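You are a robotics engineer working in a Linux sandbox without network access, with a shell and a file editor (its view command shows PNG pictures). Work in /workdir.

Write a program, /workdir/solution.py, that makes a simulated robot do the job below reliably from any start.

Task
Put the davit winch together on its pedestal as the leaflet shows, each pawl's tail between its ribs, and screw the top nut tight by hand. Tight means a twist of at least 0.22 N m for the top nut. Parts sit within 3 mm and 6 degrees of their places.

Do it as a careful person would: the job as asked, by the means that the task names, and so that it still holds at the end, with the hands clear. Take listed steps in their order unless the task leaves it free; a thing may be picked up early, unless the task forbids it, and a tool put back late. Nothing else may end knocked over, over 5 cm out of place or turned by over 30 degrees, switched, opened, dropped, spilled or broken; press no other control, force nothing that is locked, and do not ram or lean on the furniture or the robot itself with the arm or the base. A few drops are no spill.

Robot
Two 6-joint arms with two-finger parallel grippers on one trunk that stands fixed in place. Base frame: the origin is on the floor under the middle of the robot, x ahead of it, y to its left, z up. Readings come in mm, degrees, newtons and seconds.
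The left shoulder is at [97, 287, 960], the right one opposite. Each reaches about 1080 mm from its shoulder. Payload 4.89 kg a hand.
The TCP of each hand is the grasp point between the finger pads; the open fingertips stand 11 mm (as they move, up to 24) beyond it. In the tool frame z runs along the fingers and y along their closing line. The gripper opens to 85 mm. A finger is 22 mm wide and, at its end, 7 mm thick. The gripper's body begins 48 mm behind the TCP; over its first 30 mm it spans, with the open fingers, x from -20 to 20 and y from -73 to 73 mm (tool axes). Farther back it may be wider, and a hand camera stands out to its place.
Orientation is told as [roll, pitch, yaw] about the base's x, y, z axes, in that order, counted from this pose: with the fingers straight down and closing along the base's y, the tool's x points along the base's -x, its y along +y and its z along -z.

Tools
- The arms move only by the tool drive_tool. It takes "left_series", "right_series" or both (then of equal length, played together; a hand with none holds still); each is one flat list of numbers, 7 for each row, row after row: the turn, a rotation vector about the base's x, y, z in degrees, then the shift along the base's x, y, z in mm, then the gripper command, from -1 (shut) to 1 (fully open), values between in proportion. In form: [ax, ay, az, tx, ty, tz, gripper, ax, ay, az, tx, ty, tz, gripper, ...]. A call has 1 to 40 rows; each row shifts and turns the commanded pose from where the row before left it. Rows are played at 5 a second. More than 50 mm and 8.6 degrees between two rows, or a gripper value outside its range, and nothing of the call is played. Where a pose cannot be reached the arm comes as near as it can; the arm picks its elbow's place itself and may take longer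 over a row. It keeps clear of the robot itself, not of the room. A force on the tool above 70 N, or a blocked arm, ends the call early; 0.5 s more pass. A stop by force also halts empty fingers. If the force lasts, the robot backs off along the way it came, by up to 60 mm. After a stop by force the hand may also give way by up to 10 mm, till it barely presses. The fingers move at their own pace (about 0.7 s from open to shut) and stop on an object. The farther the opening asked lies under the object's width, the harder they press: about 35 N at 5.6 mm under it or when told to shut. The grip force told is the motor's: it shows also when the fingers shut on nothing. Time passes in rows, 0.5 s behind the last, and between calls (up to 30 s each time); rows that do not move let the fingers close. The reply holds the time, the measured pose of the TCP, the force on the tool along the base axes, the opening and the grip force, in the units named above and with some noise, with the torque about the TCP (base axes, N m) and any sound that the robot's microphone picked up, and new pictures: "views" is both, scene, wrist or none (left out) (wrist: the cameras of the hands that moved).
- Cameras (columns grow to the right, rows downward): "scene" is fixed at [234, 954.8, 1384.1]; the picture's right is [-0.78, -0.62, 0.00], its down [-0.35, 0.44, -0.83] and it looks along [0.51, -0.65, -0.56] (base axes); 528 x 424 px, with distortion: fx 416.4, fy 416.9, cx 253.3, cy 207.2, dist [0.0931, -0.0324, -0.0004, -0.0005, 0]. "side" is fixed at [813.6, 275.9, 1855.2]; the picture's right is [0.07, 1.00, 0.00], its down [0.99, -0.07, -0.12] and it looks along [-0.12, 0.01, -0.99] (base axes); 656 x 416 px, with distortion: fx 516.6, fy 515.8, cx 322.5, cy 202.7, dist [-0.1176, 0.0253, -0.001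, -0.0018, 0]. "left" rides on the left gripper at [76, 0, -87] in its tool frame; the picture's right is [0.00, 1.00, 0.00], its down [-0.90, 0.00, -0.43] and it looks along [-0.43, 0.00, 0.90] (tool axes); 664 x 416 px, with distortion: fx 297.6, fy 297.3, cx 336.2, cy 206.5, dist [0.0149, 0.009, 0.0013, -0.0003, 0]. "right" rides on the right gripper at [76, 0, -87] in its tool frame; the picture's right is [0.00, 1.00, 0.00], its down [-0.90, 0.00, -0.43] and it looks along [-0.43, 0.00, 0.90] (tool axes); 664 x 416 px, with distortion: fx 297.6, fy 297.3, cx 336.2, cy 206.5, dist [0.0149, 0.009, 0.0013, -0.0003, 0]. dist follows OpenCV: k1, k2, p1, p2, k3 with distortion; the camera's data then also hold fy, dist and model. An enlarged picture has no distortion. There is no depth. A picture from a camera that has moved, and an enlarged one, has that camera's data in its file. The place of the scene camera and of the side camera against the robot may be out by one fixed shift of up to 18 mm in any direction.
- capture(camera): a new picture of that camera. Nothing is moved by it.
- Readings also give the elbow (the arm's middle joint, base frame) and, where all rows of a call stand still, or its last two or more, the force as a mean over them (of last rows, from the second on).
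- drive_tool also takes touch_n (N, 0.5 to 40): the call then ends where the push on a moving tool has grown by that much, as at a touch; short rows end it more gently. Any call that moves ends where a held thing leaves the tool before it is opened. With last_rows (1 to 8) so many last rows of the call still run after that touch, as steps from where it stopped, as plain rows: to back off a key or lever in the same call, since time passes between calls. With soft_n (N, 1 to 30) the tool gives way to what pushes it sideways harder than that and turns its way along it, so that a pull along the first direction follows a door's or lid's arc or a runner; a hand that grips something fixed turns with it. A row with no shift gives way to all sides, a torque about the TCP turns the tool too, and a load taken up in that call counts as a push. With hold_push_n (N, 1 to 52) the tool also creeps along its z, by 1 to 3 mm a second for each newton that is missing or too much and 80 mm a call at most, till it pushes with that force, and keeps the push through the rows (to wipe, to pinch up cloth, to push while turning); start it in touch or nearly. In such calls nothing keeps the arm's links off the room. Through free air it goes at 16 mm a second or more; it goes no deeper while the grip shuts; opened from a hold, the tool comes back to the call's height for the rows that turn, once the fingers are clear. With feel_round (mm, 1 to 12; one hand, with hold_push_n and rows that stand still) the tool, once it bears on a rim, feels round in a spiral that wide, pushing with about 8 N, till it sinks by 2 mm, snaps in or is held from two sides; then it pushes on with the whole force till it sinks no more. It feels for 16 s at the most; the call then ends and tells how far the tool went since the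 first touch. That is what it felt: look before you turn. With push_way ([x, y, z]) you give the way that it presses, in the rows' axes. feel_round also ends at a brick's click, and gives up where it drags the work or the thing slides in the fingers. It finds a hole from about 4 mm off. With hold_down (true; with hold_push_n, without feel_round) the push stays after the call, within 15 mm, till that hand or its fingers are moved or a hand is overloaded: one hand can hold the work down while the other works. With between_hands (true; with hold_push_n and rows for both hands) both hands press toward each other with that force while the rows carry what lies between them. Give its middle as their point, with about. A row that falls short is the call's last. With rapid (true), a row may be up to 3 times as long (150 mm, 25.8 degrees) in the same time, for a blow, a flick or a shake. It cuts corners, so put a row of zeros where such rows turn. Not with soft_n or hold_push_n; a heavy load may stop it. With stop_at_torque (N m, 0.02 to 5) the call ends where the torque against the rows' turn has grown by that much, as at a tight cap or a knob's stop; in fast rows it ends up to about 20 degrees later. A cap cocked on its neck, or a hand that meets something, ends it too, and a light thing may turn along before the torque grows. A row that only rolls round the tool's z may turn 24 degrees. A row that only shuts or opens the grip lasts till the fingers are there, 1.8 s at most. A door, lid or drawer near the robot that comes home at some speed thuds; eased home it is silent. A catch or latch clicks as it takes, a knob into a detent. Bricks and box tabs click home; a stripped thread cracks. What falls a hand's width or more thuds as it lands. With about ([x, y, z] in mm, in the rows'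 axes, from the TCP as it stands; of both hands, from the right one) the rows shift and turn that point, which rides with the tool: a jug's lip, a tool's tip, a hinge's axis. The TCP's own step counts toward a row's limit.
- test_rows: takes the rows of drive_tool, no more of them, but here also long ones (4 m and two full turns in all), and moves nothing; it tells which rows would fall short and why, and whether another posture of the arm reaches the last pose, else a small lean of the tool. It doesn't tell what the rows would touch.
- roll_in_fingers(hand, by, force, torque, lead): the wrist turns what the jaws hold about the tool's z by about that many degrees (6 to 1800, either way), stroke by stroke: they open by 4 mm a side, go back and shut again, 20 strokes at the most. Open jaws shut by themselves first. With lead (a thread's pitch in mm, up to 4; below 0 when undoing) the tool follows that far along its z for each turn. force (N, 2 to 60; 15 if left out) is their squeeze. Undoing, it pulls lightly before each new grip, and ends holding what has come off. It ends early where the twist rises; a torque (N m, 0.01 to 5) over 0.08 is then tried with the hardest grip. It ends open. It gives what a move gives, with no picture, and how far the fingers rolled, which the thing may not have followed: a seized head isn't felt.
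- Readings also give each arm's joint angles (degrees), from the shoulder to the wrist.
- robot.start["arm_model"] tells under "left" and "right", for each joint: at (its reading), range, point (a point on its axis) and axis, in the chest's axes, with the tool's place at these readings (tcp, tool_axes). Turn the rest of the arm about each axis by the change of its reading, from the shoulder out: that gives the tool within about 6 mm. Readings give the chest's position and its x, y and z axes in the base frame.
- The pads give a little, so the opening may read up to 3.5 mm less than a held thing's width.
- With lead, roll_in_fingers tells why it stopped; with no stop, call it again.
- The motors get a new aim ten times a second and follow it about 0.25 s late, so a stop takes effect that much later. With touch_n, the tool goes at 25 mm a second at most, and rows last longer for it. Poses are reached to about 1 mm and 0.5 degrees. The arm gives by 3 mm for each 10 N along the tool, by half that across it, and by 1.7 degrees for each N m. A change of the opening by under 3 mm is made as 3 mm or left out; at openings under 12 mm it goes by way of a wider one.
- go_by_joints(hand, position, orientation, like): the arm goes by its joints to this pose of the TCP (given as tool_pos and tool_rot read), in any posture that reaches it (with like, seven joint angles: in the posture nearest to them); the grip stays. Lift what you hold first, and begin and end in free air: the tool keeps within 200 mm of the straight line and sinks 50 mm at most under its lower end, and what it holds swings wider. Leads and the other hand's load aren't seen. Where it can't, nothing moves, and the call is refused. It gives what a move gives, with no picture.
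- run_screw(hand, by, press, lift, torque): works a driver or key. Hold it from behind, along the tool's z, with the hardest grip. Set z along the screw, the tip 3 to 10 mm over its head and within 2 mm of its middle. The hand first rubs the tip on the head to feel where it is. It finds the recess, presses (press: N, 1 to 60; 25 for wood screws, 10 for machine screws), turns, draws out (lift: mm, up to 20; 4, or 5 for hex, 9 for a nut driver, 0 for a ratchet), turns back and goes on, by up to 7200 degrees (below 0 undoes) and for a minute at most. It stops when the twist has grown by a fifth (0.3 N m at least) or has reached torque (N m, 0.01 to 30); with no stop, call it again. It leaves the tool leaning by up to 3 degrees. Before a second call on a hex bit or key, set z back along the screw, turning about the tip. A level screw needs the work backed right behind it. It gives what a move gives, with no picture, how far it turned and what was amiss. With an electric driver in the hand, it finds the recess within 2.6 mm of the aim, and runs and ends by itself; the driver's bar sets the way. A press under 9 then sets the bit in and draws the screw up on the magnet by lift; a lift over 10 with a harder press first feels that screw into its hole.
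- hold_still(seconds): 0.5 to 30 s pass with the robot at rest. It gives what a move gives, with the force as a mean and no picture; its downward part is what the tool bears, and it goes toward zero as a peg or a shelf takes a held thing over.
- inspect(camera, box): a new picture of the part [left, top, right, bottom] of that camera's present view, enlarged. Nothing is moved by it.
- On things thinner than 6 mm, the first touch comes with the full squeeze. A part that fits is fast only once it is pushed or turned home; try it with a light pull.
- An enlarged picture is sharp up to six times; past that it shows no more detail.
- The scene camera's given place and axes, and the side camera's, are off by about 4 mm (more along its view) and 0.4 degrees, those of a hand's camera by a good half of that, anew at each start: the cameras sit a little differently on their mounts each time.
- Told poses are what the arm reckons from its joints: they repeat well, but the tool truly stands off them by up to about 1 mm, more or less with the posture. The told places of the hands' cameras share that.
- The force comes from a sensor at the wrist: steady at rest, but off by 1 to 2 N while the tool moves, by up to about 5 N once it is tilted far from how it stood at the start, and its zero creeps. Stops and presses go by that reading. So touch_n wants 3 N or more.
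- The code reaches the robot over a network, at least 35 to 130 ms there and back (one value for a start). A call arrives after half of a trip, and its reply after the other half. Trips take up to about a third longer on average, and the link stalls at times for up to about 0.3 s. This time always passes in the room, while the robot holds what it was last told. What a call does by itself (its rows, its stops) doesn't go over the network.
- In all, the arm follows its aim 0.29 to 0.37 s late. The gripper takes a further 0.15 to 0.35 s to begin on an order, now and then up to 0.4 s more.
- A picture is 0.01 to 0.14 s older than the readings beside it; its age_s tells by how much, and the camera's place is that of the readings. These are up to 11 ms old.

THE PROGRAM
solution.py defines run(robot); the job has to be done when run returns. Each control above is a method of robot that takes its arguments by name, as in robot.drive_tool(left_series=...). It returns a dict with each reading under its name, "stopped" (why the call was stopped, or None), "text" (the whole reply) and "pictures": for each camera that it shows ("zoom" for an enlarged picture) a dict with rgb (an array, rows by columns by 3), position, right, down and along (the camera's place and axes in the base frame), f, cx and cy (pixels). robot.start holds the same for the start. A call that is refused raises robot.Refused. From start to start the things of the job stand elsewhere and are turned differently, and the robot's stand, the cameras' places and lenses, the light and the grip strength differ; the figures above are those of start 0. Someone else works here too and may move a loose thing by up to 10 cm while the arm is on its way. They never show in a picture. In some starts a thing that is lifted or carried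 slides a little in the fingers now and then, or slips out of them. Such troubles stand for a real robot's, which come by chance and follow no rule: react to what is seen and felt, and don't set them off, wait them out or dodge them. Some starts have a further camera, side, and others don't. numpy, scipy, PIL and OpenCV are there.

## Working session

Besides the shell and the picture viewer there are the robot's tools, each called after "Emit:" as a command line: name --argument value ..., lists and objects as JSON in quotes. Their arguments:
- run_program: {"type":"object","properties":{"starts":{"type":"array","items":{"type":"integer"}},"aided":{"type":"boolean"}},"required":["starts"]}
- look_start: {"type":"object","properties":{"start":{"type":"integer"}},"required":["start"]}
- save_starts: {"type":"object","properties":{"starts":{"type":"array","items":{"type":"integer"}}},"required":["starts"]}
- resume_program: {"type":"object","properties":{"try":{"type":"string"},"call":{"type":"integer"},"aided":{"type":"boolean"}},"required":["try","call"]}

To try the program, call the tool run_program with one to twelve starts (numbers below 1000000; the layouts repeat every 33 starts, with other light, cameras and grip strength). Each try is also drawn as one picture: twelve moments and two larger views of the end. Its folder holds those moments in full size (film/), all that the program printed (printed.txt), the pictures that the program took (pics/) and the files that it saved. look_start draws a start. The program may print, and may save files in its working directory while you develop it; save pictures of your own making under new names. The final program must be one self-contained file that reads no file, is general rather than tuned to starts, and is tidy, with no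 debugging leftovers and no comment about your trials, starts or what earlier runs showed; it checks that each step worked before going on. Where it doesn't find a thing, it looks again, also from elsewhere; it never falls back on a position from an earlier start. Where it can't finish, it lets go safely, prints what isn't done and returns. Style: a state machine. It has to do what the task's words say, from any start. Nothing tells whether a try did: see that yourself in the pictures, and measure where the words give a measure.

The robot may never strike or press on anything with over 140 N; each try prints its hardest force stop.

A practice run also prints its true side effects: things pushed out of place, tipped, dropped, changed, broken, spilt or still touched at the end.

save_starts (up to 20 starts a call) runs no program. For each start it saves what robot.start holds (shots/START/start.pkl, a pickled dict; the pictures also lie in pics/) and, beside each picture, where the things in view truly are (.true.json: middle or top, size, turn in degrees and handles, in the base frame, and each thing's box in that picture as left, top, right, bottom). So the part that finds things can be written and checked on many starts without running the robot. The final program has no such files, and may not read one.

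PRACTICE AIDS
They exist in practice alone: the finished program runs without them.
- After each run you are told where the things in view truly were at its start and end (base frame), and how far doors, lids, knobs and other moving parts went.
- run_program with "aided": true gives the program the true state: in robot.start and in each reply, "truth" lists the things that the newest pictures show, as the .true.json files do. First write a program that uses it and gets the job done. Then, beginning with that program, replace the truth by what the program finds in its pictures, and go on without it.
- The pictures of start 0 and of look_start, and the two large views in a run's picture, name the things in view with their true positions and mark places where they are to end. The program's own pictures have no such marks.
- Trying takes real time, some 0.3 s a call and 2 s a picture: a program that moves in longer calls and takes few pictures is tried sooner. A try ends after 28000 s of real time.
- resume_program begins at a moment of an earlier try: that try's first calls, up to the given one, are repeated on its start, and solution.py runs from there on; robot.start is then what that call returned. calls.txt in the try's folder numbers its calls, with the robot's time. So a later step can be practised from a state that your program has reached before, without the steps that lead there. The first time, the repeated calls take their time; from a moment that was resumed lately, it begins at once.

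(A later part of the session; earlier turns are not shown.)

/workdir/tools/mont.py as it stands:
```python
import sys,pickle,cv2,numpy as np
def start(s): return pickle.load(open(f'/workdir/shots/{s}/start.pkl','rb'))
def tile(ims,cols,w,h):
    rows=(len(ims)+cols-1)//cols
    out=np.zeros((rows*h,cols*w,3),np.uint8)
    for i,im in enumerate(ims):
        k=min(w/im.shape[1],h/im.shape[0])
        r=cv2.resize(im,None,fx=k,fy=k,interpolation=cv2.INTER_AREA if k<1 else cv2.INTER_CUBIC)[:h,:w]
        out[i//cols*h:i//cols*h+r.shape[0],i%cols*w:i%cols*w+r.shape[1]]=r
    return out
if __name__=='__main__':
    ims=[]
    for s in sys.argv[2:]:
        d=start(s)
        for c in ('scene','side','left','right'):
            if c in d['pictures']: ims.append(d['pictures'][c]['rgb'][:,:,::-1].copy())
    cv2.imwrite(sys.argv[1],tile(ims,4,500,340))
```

```bash
cd /workdir && cat src/e_site.py src/f_plan.py
```

```text
# --------------------------------------------------------------------- what is known of the bench


@dataclass(eq=False)
class Part:
    kind: Kind
    fit: Fit

    @property
    def placed_shape(self):
        return self.kind.shape, self.fit.pose


class Relief:
    """The heights of the things on the bench, each widened by a margin, on a 1 mm grid."""

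    SIZE = 1600

    def __init__(self, middle, bodies):
        self.corner, self.floor = middle[:2] - self.SIZE / 2, middle[2]
        self.solids = sorted((pose @ corners for shape, pose in bodies for corners in shape.corners()),
                             key=lambda corners: corners[:, 2].max())
        self._maps = {}

    def heights(self, margin):
        if margin not in self._maps:
            self._maps[margin] = np.full((self.SIZE, self.SIZE), self.floor, np.float32)
            rim = hoop(margin)[:, :2]
            for corners in self.solids:
                grown = (corners[:, None, :2] + rim - self.corner).reshape(-1, 2)
                hull = cv2.convexHull(np.rint(grown * 16).astype(np.int32))
                cv2.fillConvexPoly(self._maps[margin], hull, float(corners[:, 2].max()), cv2.LINE_8, 4)
        return self._maps[margin]

    def over(self, points, margin):
        """How high points stand over whatever lies within the margin of them."""
        cells = np.clip((points[..., :2] + (0.5 - self.corner).astype(np.float32)).astype(np.int32), 0, self.SIZE - 1)
        return points[..., 2] - self.heights(margin)[cells[..., 1], cells[..., 0]]

    def room(self, t, R, points, margin):
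        """The least height of points in the tool frame over the bench, for some tool poses."""
        world = points.astype(np.float32) @ np.swapaxes(R, -1, -2).astype(np.float32)
        return self.over(world + t[..., None, :].astype(np.float32), margin).min(-1)

    def arm_room(self, arm, t, R):
        return self.over(arm.posture(t, R)[2], 70).min(-1) - 65


class Site:
    """The pedestal, the parts that sit on it, and those that still lie about.

    Until the bench has been surveyed, the hands keep above a blanket that covers it all.
    """

    def __init__(self, pedestal, blanket):
        self.pedestal, self.bench, self.blanket = pedestal, pedestal, blanket
        self.seated, self.loose = [], []

    @property
    def assembly(self):
        return [(PEDESTAL, Pose())] + [(kind.shape, where) for kind, where in self.seated]

    def bodies(self, but=None):
        """All that stands on the bench, as placed shapes."""
        return ([(shape, self.pedestal @ where) for shape, where in self.assembly]
                + [(BENCH, self.bench), (LEAFLET, self.bench)]
                + [part.placed_shape for part in self.loose if part is not but])

    def relief(self, but=None):
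        return Relief(self.pedestal.t, self.bodies(but) + [(Shape().tube(0, 900, 0, self.blanket), self.pedestal)])

    def fit_bench(self, views):
        """Find the boards, which stand a little askew from the pedestal."""
        body, prior = [(BENCH, Pose())], Fit(self.pedestal, spread((30, 30, 0.3), (0.05, 0.05, 8)))
        guesses = [self.pedestal.turned(yaw * UP) for yaw in np.arange(-12, 12.1, 1.5)]
        fits = [view.locate(body, prior, 60, guesses, span=200) for view in views]
        fits = [fit.loosened(0.7, 0.2) for fit in fits if fit.support > 0.5]
        agreeing = max(([b for b in fits if a.disagreement(b) < 4] for a in fits), key=len, default=[])
        if len(agreeing) < 2:
            raise Trouble("the boards weren't found")
        self.bench = reduce(Fit.fused, agreeing).pose.levelled()

    def screens(self):
        return [(shape, self.pedestal @ where) for shape, where in self.assembly] + [(LEAFLET, self.bench)]

    def vacant(self, kind, top, eye):
        """Whether a part's top, seen there from the eye, could be other than a known part."""
        def apart(part):
            other = part.fit.pose @ (0, 0, part.kind.height)
            return min(np.linalg.norm(np.cross(other - eye, unit(top - eye))), math.dist(top[:2], other[:2]))
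        return (self.bench.inverse() @ top)[0] > -230 and all(
            apart(part) > 0.6 * (kind.footprint + part.kind.footprint) for part in self.loose)

    def spot(self, views, kinds):
        """Add to the loose parts those of the wanted kinds that the pictures show."""
        found, screens, kinds = [], self.screens(), list(kinds)
        for kind in dict.fromkeys(kinds):
            height, tried = self.pedestal.t[2] + kind.rests_at + kind.height, []
            seen = [(score, top, view) for view in views for score, top in sightings(view, kind, height)]
            for _, top, view in sorted(seen, key=lambda sighting: -sighting[0]):
                earlier = sum(np.linalg.norm(top - other) < kind.radius + 8 for other in tried)
                if (len(tried) < 3 * kinds.count(kind) + 6 and earlier < 2 and self.vacant(kind, top, view.pose.t)
                        and view.shows(top + hoop(kind.radius), screens).mean() > 0.7):
                    tried.append(top)
                    pose = best_outline(view, kind, Pose(top - kind.height * UP))
                    scores = [resemblance(other, kind, pose) for other in views if other is view
                              or other.shows(top + hoop(kind.radius + 4), screens).all()]
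                    support = (max(scores) + np.median(scores)) / 2
                    found.append((Part(kind, Fit(pose, spread(6, (25, 25, 15)), support)), top, view.pose.t))
        for part, top, eye in sorted(found, key=lambda entry: -entry[0].fit.support):
            if part.fit.support > 0.25 and part.kind in kinds and self.vacant(part.kind, top, eye):
                kinds.remove(part.kind)
                self.loose.append(part)


def sightings(view, kind, top):
    """Points at a height where a picture shows a face and rims like a part's top, with their scores."""
    cell, ray = float(np.clip(kind.radius / 12, 0.8, 2.5)), view.pose.R[:, 2]
    middle = view.pose.t + ray * (top - view.pose.t[2]) / ray[2]
    across = unit(view.pose.R[:, 0] * (1, 1, 0))
    u, v = (np.arange(-half, half, cell) for half in 0.55 * view.size * view.pixel_size(middle))
    grid = middle + u[:, None] * across + v[:, None, None] * np.cross(across, UP)
    uv = view.project(grid)
    flat = view.sample(uv)
    like = (view.likeness(flat, kind.colour) * view.inside(uv)).astype(np.float32)
    inner, outer, field_ = kind.bore / cell, kind.radius / cell, grain(flat)
    score = (cv2.filter2D(like, -1, annulus(inner + 0.5, outer - 0.5))
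             - 0.6 * cv2.filter2D(like, -1, annulus(outer + 2, outer + 5))
             + (rim_match(field_, outer) + rim_match(field_, inner + 0.4 if inner else outer)) / 2)
    return [(score[at], grid[at]) for at in peaks(score * view.inside(uv, 10), int(outer), 6, 0.3)]


def best_outline(view, kind, pose):
    """The pose near a level one, turned and tipped to suit, at which a part's outline matches best."""
    def best(guesses):
        scans = [view.scan(kind.body, guess, 5) for guess in guesses]
        return max(scans, key=lambda scan: scan[0] - 0.004 * scan[1].tilt)[1]
    if not kind.round:
        pose = best([pose.turned(yaw * UP) for yaw in range(0, 360, 8)])
    return best(tilted(pose, kind.height, kind.most_tilt, 12))


def resemblance(view, kind, pose):
    """How well a picture shows a part's outline and colour near a pose."""
    outline, pose = view.scan(kind.body, pose, 5)
    middle = (kind.radius + kind.bore) / 2 if kind.bore else 0.8 * kind.radius
    face = view.likeness(view.sample(view.project(pose @ hoop(middle, kind.height))[None]), kind.colour).mean()
    return outline * min(1.0, 0.25 + 1.5 * face)


def recognise(view, kind, pose, reach, others=()):
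    """The likely fits of a part that stands near a pose, however it is tipped or turned."""
    pose = pose.turned(shortest_turn(pose.R[:, 2], UP), pose @ (0, 0, kind.height))
    if not kind.round:
        scans = [view.scan(kind.body, pose.turned(yaw * UP), reach, others) for yaw in range(0, 360, 6)]
        pose = Pose(pose.t, max(scans, key=lambda scan: scan[0])[1].R)
    guesses = tilted(pose, kind.height, kind.most_tilt)
    fits = view.fits(kind.body, Fit(pose, spread(10, 30)), reach, guesses, others)
    return [view.doubted(fit, kind.radius) for fit in fits if fit.support > 0.45]


def recognise_pedestal(view, guess):
    """The pedestal's fit near a guessed point, or None; its white label tells which way it faces."""
    body, sight = [(PEDESTAL, Pose())], unit(guess - view.pose.t)
    scans = sorted((view.scan(body, Pose(guess + deeper * sight, about_z(yaw)), 60, span=90)
                    for deeper in range(-60, 61, 15) for yaw in range(0, 180, 6)), key=lambda scan: -scan[0])
    fits = []
    for (_, pose), quarter in itertools.product(scans[:3], range(0, 360, 90)):
        fit = view.locate(body, Fit(pose.turned(quarter * UP), spread(20, (1, 1, 5))), 8, span=120)
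        strips = [fit.pose @ np.linspace((x, -40, 12.8), (x, 40, 12.8), 40) for x in (-76, 76)]
        label, plate = np.median(tint(view.sample(view.project(np.array(strips)))), 1)
        if fit.support > 0.4 and label[0] > plate[0] + 0.2:
            fits.append(fit)
    return max(fits, key=lambda fit: fit.support, default=None)


def hand_eye(views, fits, mount):
    """The camera's true mount and the pedestal's pose, from several fits of the pedestal."""
    def poses(x):
        return mount.nudged(x[:6]), fits[0].pose.levelled().nudged(np.r_[x[6:9], 0, 0, x[9]])

    def misses(x):
        camera, pedestal = poses(x)
        rows = [np.linalg.solve(np.linalg.cholesky(fit.loosened(0.2, 0.05).cov),
                                (view.tool @ camera @ view.pose.inverse() @ fit.pose).minus(pedestal))
                for view, fit in zip(views, fits)]
        return np.r_[np.concatenate(rows), x[:3] / 2.0, x[3:6] / 0.3]
    return poses(least_squares(misses, np.zeros(10), loss="soft_l1", f_scale=2.0).x)


# ------------------------------------------------------------------------------ planning

TRAVEL_ROOM = 22
YAWS = np.arange(0.0, 360.0, 15.0)


def stack(poses):
    return np.array([pose.t for pose in poses]), np.array([pose.R for pose in poses])


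def route(arm, goal, relief, load=()):
    """Way-points that go up, across and down to the goal, no higher than the bench needs."""
    points = np.vstack([*hand_points(round(arm.width)), *load])
    t, R = stack(arm.swing(arm.tool, goal))
    for _ in range(4):
        room = np.minimum(relief.room(t, R, points, TRAVEL_ROOM), relief.arm_room(arm, t, R))
        t[:, 2] += np.maximum(TRAVEL_ROOM - room, 0)
        for _ in range(10 * len(t)):
            t[1:-1, 2] = np.maximum(t[1:-1, 2], (t[:-2, 2] + t[2:, 2]) / 2)
        for _ in range(60):
            too_far = arm.posture(t, R)[0] < 4
            t[too_far] += 4 * unit((arm.base - t[too_far]) * (1, 1, 0))
    return [Pose(*pair) for pair in zip(t, R)] + [goal]


def viewpoint(arm, site, points, distance, dislike):
    """A tool pose from which the camera sees the points, or None.

    dislike gives a cost for lines of sight with their tool positions and orientations.
    """
    relief, middle = site.relief(), points.mean(0)
    yaw, lean, stretch = np.array(list(itertools.product(YAWS, range(-20, 60, 10), (1, 1.3, 1.7)))).T
    R = hand_turn(yaw, lean)
    sight = R @ about_y(-15) @ UP
    eye = middle - sight * (distance * stretch)[:, None]
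    t = eye - R @ arm.mount.t
    hand = np.vstack(hand_points(round(arm.width)))
    usable = (arm.reaches(t, R, 20) & (relief.room(t, R, hand, TRAVEL_ROOM) > TRAVEL_ROOM)
              & (relief.arm_room(arm, t, R) > TRAVEL_ROOM))
    cost = dislike(sight, t, R) + 2 * (stretch - 1) + arm.effort(arm.tool, t, R) / 250
    best, least = None, np.inf
    for k in sorted(np.flatnonzero(usable), key=lambda k: cost[k]):
        if cost[k] >= least:
            break
        total = cost[k] + 5 * (1 - in_sight(points, eye[k], site.bodies()).mean())
        if total < least:
            best, least = Pose(t[k], R[k]), total
    return best


def slant(wanted):
    """A dislike of lines of sight that aren't so far from the vertical."""
    return lambda sight, t, R: ((np.degrees(np.arccos(-sight[:, 2])) - wanted) / 20) ** 2


@dataclass
class Grip:
    """How an arm takes a part and seats it: the tool in the part's frame, and the part's turn on its seat."""
    arm: Arm
    kind: Kind
    hold: Pose
    spin: float
    cost: float


def gap(kind, room):
    return min(2 * (kind.radius + room), FULL_OPENING)


def way_in(kind, R):
    """From a hold to where the open fingers go up and down: a ring that fills the hand is left sideways."""
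    return unit(R[..., 0] * (-1, -1, 0)) * (22.0 if gap(kind, 2) == FULL_OPENING else 0.0)


@lru_cache(maxsize=None)
def holds(kind):
    """Tool poses in a part's frame that pinch enough of its rim, with their costs, the best first."""
    tip, found = fingertip(2 * kind.radius), []
    rim = np.stack(np.meshgrid((-1.5, 0, 1.5), 0, np.arange(0.125, kind.height, 0.25), indexing="ij"), -1)[:, 0]
    for lean, inset, low in itertools.product(range(-50, 51, 10), (2.5, 5.5, PAD_HALF_WIDTH),
                                              (-6, -3, -1, 0.3, 1.2, 2.2, 3.5, 6, 9)):
        if low < 1 and kind.footprint > kind.radius + 1 or kind is NUT and (lean, inset) != (0, PAD_HALF_WIDTH):
            continue
        # The pads' lowest corners stand inset from the part's axis and low over its underside.
        R, side = hand_turn(0, lean), math.copysign(1, lean)
        hold = Pose(np.array([side * inset, 0, low]) - R @ (-side * PAD_HALF_WIDTH, 0, tip), R)
        touch = hold.inverse() @ rim
        on_pad = (np.abs(touch[..., 0]) < PAD_HALF_WIDTH) & (touch[..., 2] < tip) & (touch[..., 2] > tip - 36)
        bite = on_pad.sum(1).min() / 4
        if bite >= 2.5:
            x, _, z = touch[on_pad].mean(0)
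            cost = (2.5 * (1 - min(bite / min(kind.height, 14), 1)) + 0.5 * ((36 - lean) / 36) ** 2
                    + 0.5 * (lean / 40) ** 2 + 0.3 * (x / PAD_HALF_WIDTH) ** 2 + 0.3 * math.exp((z - tip) / 4))
            found.append((cost, hold))
    return sorted(found, key=lambda entry: entry[0])


def tightness(relief, kind, where, t, R, opening):
    """For holds on a part at some pose: a cost for how closely the hand passes things, inf if it hits one."""
    (pads, rest), shut = hand_points(round(opening)), hand_points(round(2 * kind.radius))[0]
    aside, t, R = way_in(kind, R) @ where.R.T, where @ t, where.R @ R
    cost = np.where((relief.room(t, R, shut, 1.5) > 0.7) & (R[:, 2, 2] < -0.5), 0.0, np.inf)
    for share in (0, 0.5, 1) if aside.any() else (0,):
        free = np.isfinite(cost)
        at, axes = t[free] + share * aside[free], R[free]
        clear = (relief.room(at, axes, pads, 1.5) > 0.7) & (relief.room(at, axes, rest, 4) > 4)
        close = (relief.room(at, axes, pads, 4) < 0.7) * 0.3 + (relief.room(at, axes, rest, 10) < 8) * 0.3
        cost[free] = np.where(clear, np.maximum(cost[free], close), np.inf)
    return cost + 6 * R[:, 2, 1] ** 2 + 0.2 * (1 + R[:, 2, 2]), t, R


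def strain(arm, relief, t, R, lift):
    """A cost for how near the end of its reach an arm works at poses and straight above them, inf beyond it."""
    spare = np.minimum(arm.posture(t, R)[0], arm.posture(t + lift * UP, R)[0])
    possible = arm.reaches(t, R) & arm.reaches(t + lift * UP, R) & (relief.arm_room(arm, t, R) > 0)
    return np.where(possible, np.exp(-np.maximum(spare, 0) / 20), np.inf)


def plan_grip(arms, site, part, step):
    """The best grip that suits both the place where a part lies and its seat, or None."""
    kind, relief, best = part.kind, site.relief(but=part), None
    yaws = np.array(kind.grip_yaws or YAWS, float)
    same_turn = np.zeros((len(yaws),) * 2) if kind.round else np.where(np.eye(len(yaws)), 0, np.inf)
    for cost, hold in holds(kind):
        if best and cost > best.cost - 0.2:
            break
        t, R = about_z(yaws) @ hold.t, about_z(yaws) @ hold.R
        at_seat, *seated = tightness(relief, kind, site.pedestal @ step.seat, t, R, gap(kind, 3))
        if np.isinf(at_seat).all():
            continue
        at_part, *lying = tightness(relief, kind, part.fit.pose, t, R, gap(kind, 4.5))
        for arm in arms:
            take = at_part + strain(arm, relief, *lying, 60) + arm.effort(arm.tool, *lying) / 400
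            give = at_seat + strain(arm, relief, *seated, max(step.travel + 20, 165 - step.seat.t[2]))
            roll = np.abs(arm.posture(*lying)[1][:, None] - arm.posture(*seated)[1])
            total = cost + take[:, None] + give + roll / 800 + same_turn
            i, j = np.unravel_index(total.argmin(), total.shape)
            if total[i, j] < (best.cost if best else np.inf):
                best = Grip(arm, kind, Pose(t[i], R[i]), yaws[j] - yaws[i], total[i, j])
    return best


def standoff(site, step, grip):
    """A tool pose just over the seat, or beside it, from which the held part and its guide both show."""
    arm, kind, relief = grip.arm, step.kind, site.relief()
    seat, bodies = site.pedestal @ step.seat, site.screens()
    above = (seat @ placed(0, 0, 0, grip.spin)).raised(step.travel + 12)
    hand, load = np.vstack(hand_points(round(arm.width))), grip.hold.inverse() @ kind.hull
    best, least = above @ grip.hold, np.inf
    for aside in np.vstack([np.zeros(3), *(hoop(distance, 0, 12) for distance in (15, 28, 45, 80))]):
        part = above.shifted(aside)
        tool = part @ grip.hold
        way, R = tool.t - np.linspace(0, 0.8, 5)[:, None] * aside, np.tile(tool.R, (5, 1, 1))
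        if not arm.reaches(way, R).all() or relief.room(way, R, np.vstack([hand, load]), 1.5).min() < 3:
            continue
        eye, screens = (tool @ arm.mount).t, [*bodies, (kind.shape, part), (finger_shape(round(arm.width)), tool)]
        shown = [in_sight(points, eye, screens).mean()
                 for points in (seat @ step.mouth, part @ hoop(kind.radius, kind.height))]
        cost = np.linalg.norm(aside) / 100 - 2 * sum(shown) + (relief.room(way[:1], R[:1], load, 10)[0] < 3)
        if cost < least:
            best, least = tool, cost
    return best
```

```bash
cd /workdir && cat src/g_job.py src/zz_dev.py tools/viz.py tools/t11.py tools/t7.py
```

```text
# ----------------------------------------------------------------------------- the state machine


class State(Enum):
    FIND_PEDESTAL = auto()
    CALIBRATE = auto()
    SURVEY = auto()
    CHOOSE = auto()
    DONE = auto()


class Job:
    """The states of the job. Each method named after a state does its work and names the next."""

    def __init__(self, robot):
        self.robot = robot
        self.arms = [Arm(robot, "left"), Arm(robot, "right")]
        self.site = None

    def nearest_arms(self, point):
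        return sorted(self.arms, key=lambda arm: np.linalg.norm(point - arm.base))

    def travel(self, arm, goal, but=None, load=()):
        """Move an arm over the bench to a goal, once the other one is out of its way."""
        for other in self.arms:
            rest = Pose(other.base + (360, other.side * 80, 140), FINGERS_DOWN)
            if other is not arm and np.linalg.norm(other.tool.t - rest.t) > 20:
                other.move(*route(other, rest, self.site.relief()))
        arm.move(*route(arm, goal, self.site.relief(but), load))

    def look(self, arms, points, distance, dislike, frame=None):
        """A picture of the points by the first of the arms that can get a view, or None."""
        for arm in arms:
            pose = viewpoint(arm, self.site, points, distance, dislike)
            if pose:
                self.travel(arm, pose)
                return arm.photograph(points if frame is None else frame)
        return None

    def find_pedestal(self):
        views = [View(picture) for picture in self.robot.start["pictures"].values()]
        for guess, angle in itertools.product(pedestal_guesses(views), (10, 30)):
            self.site = Site(Pose(guess), blanket=280)
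            view = self.look(self.nearest_arms(guess), guess + hoop(120, 20), 400, slant(angle))
            fit = view and recognise_pedestal(view, guess)
            if fit:
                self.site = Site(fit.pose, blanket=110)
                return State.CALIBRATE
        raise Trouble("the pedestal wasn't found")

    def calibrate(self):
        site, body = self.site, self.site.assembly
        for arm in self.nearest_arms(site.pedestal.t)[::-1]:
            views, fits = [], []
            for _ in range(4):
                def dislike(sight, R):
                    apart = np.min([np.full(len(R), 120.0)] + [turn_between(R, view.tool.R) for view in views], 0)
                    return 0.3 * slant(30)(sight, R) - apart / 30
                points = site.pedestal @ np.vstack([hoop(62, FLANGE), hoop(16, COLUMN_TOP)])
                view = self.look([arm], points, 230, dislike, site.pedestal @ np.vstack([hoop(90, 13), hoop(20, COLUMN_TOP)]))
                if view is None:
                    break
                fit = view.locate(body, Fit(site.pedestal, spread(8, 3)), 12, span=150)
                print(arm.name, fit.support, fit.pose.minus(site.pedestal).round(2))
                if fit.support > 0.45:
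                    views.append(view)
                    fits.append(fit)
            if len(fits) >= 3:
                arm.mount, site.pedestal = hand_eye(views, fits, arm.mount)
                print(arm.name, arm.mount.t, site.pedestal.t, site.pedestal.yaw)
        return State.SURVEY

    def survey(self):
        site = self.site
        for y, x in itertools.product((-380, -160, 160, 380), (-100, 110)):
            middle = site.bench @ (x, y, BOARD)
            self.look(self.nearest_arms(middle), middle + hoop(60), 330, slant(0), middle + hoop(155))
        return State.DONE


def run(robot):
    job, state = Job(robot), State.FIND_PEDESTAL
    while state is not State.DONE:
        state = getattr(job, state.name.lower())()


# ======================================================= development only
import pickle, traceback, time as _time, copy as _copy


def _pack(reply):
    out = dict(reply); out["pictures"] = {}
    for k, p in (reply.get("pictures") or {}).items():
        q = dict(p); q["png"] = cv2.imencode(".png", q.pop("rgb"))[1].tobytes(); out["pictures"][k] = q
    return out


class _Recorder:
    def __init__(self, robot):
        self._robot, self.start, self.Refused = robot, robot.start, robot.Refused
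        self._file = open("log.pkl", "wb"); self.count = 0
        pickle.dump(("start", {}, _pack(robot.start)), self._file); self._file.flush()

    def __getattr__(self, name):
        if name.startswith("_"):
        def call(**kw):
            self.count += 1
            try:
                reply = getattr(self._robot, name)(**kw)
            except self.Refused as e:
                pickle.dump((name, kw, "REFUSED " + str(e)), self._file); self._file.flush(); raise
            pickle.dump((name, kw, _pack(reply)), self._file); self._file.flush()
            return reply
        return call


_run = run


def run(robot):
    t0 = _time.time()
    try:
        _run(_Recorder(robot))
    except Exception:
        print(traceback.format_exc())
    print("real time", round(_time.time() - t0))
import sys; sys.path[:0]=['/workdir','/workdir/tools']
from lib import *
import pickle,glob,time,json
from mont import start,tile
def draw(view,items,text=''):
    im=view.image.clip(0,255).astype(np.uint8)[:,:,::-1].copy()
    cols=[(0,255,0),(255,0,255),(0,255,255),(255,255,0)]
    for i,(body,pose,*others) in enumerate(items):
        e=view.visible(body,pose,*others)
        for u,v in view.project(pose@e[:,:3]): cv2.circle(im,(int(round(u*16)),int(round(v*16))),14,cols[i%4],-1,cv2.LINE_AA,4)
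    for k,t in enumerate(text.split('\n')):
        cv2.putText(im,t,(4,18+20*k),0,0.6,(0,0,0),3); cv2.putText(im,t,(4,18+20*k),0,0.6,(0,255,255),1)
    return im
def load(f): return pickle.load(open(f,'rb'))
def unpack(reply):
    if isinstance(reply,str): return reply
    out=dict(reply); out['pictures']={}
    for k,p in reply['pictures'].items():
        q=dict(p); q['rgb']=cv2.imdecode(np.frombuffer(q.pop('png'),np.uint8),1); out['pictures'][k]=q
    return out
def readlog(run):
    f=open(glob.glob(f'/workdir/runs/{run}*/log.pkl')[0] if '_' not in run else f'/workdir/runs/{run}/log.pkl','rb'); L=[]
    while True:
        try: n,k,r=pickle.load(f)
        except Exception: return L
        L.append((n,k,unpack(r)))
class Diverged(BaseException): pass
class Replay:
    class Refused(Exception): pass
    def __init__(s,run): s.log=readlog(run); s.start=s.log[0][2]; s.count=0
    def __getattr__(s,name):
        if name.startswith('_'): raise AttributeError(name)
        def call(**kw):
            s.count+=1
            if s.count>=len(s.log) or s.log[s.count][0]!=name: raise Diverged(f'{s.count} {name}')
            r=s.log[s.count][2]
            if isinstance(r,str): raise s.Refused(r)
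            return r
        return call
KINDS={'gear bush':BUSH,'winch gear':GEAR,'winch pawl':PAWL,'roller bearing':BEARING,'thrust washer':WASHER,'bearing spacer':SPACER,'winch drum':DRUM,'lower jaw':LOWER_JAW,'stripper ring':STRIPPER,'upper jaw':UPPER_JAW}
def truth(s):
    T={}
    for f in glob.glob(f'/workdir/shots/{s%33}/pics/*.true.json'):
        for t in json.load(open(f))['things']: T[(t['name'],tuple(t['centre']))]=t
    out=[]
    for t in T.values():
        if t['name'] in KINDS:
            k=KINDS[t['name']]; P=placed(*t['centre'],t['yaw'])
            off=(-7,0,-6.5) if k is PAWL else (0,0,25.5) if k is DRUM else (0,0,-k.height/2)
            out.append((k,P@Pose(off),t['tilt']))
    return out
from viz import *
def site_of(s):
    T=truth(s); sp=[p for k,p,t in T if k is SPACER][0]; B=Pose(sp.t-(0,0,9),sp.R@about_z(90))@Pose((44.5,282,0))
    T+=[(FEEDER,B@placed(95.5,-335,29,180),0),(SHAFT,B@placed(-29.5,-350,59),0),(NUT,B@placed(-19.5,153,9),0)]
    J=json.load(open(f'/workdir/shots/{s}/pics/000_scene.true.json'))['things']
    p=[t for t in J if 'pedestal' in t['name']][0]
    site=Site(placed(*p['centre'][:2],725,p['yaw']+90),0); site.bench=Pose((*B.t[:2],725),B.R)
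    site.loose=[Part(k,Fit(P if not t else P.raised(max(0,741-P.t[2])*(k is not DRUM)),spread(1,1))) for k,P,t in T]
    return site
class R: pass
for s in map(int,sys.argv[1:]):
    r=R(); r.start=start(s); arms=[Arm(r,'left'),Arm(r,'right')]; site=site_of(s); out=[]; t0=time.time()
    for step in STEPS:
        c=[(plan_grip(arms,site,p,step),p) for p in site.loose if p.kind is step.kind]; c=[x for x in c if x[0]] 
        if c:
            g,p=min(c,key=lambda x:x[0].cost); h=g.hold
            lean=math.degrees(math.asin(h.R[2,0])); low=(h@hand_points(round(2*g.kind.radius))[0])[:,2].min()
            out.append('%s:%s %d/%.1f c%.1f'%(step.kind.name[:3],g.arm.name[0],round(lean),low,g.cost))
        else: p=[p for p in site.loose if p.kind is step.kind][0]; out.append(step.kind.name+':NONE')
        site.loose.remove(p); site.seated.append((step.kind,step.seat))
    print(s,'%.0fs'%(time.time()-t0),' | '.join(out))
from viz import *
import lib,io,contextlib
def views_of(run):
    V=[]; orig=Arm.photograph
    def ph(s,*a,**k): v=orig(s,*a,**k); V.append(v); return v
    Arm.photograph=ph
    job=Job(Replay(run)); st=State.FIND_PEDESTAL
    with contextlib.redirect_stdout(io.StringIO()):
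        while st is not State.SURVEY: st=getattr(job,st.name.lower())()
        n=len(V); job.survey()
    Arm.photograph=orig
    return job.site,V[n:]
for run in sys.argv[1:]:
    site,V=views_of(run)
    pickle.dump((site.pedestal,V),open(f'/workdir/v/survey_{run}.pkl','wb'))
```

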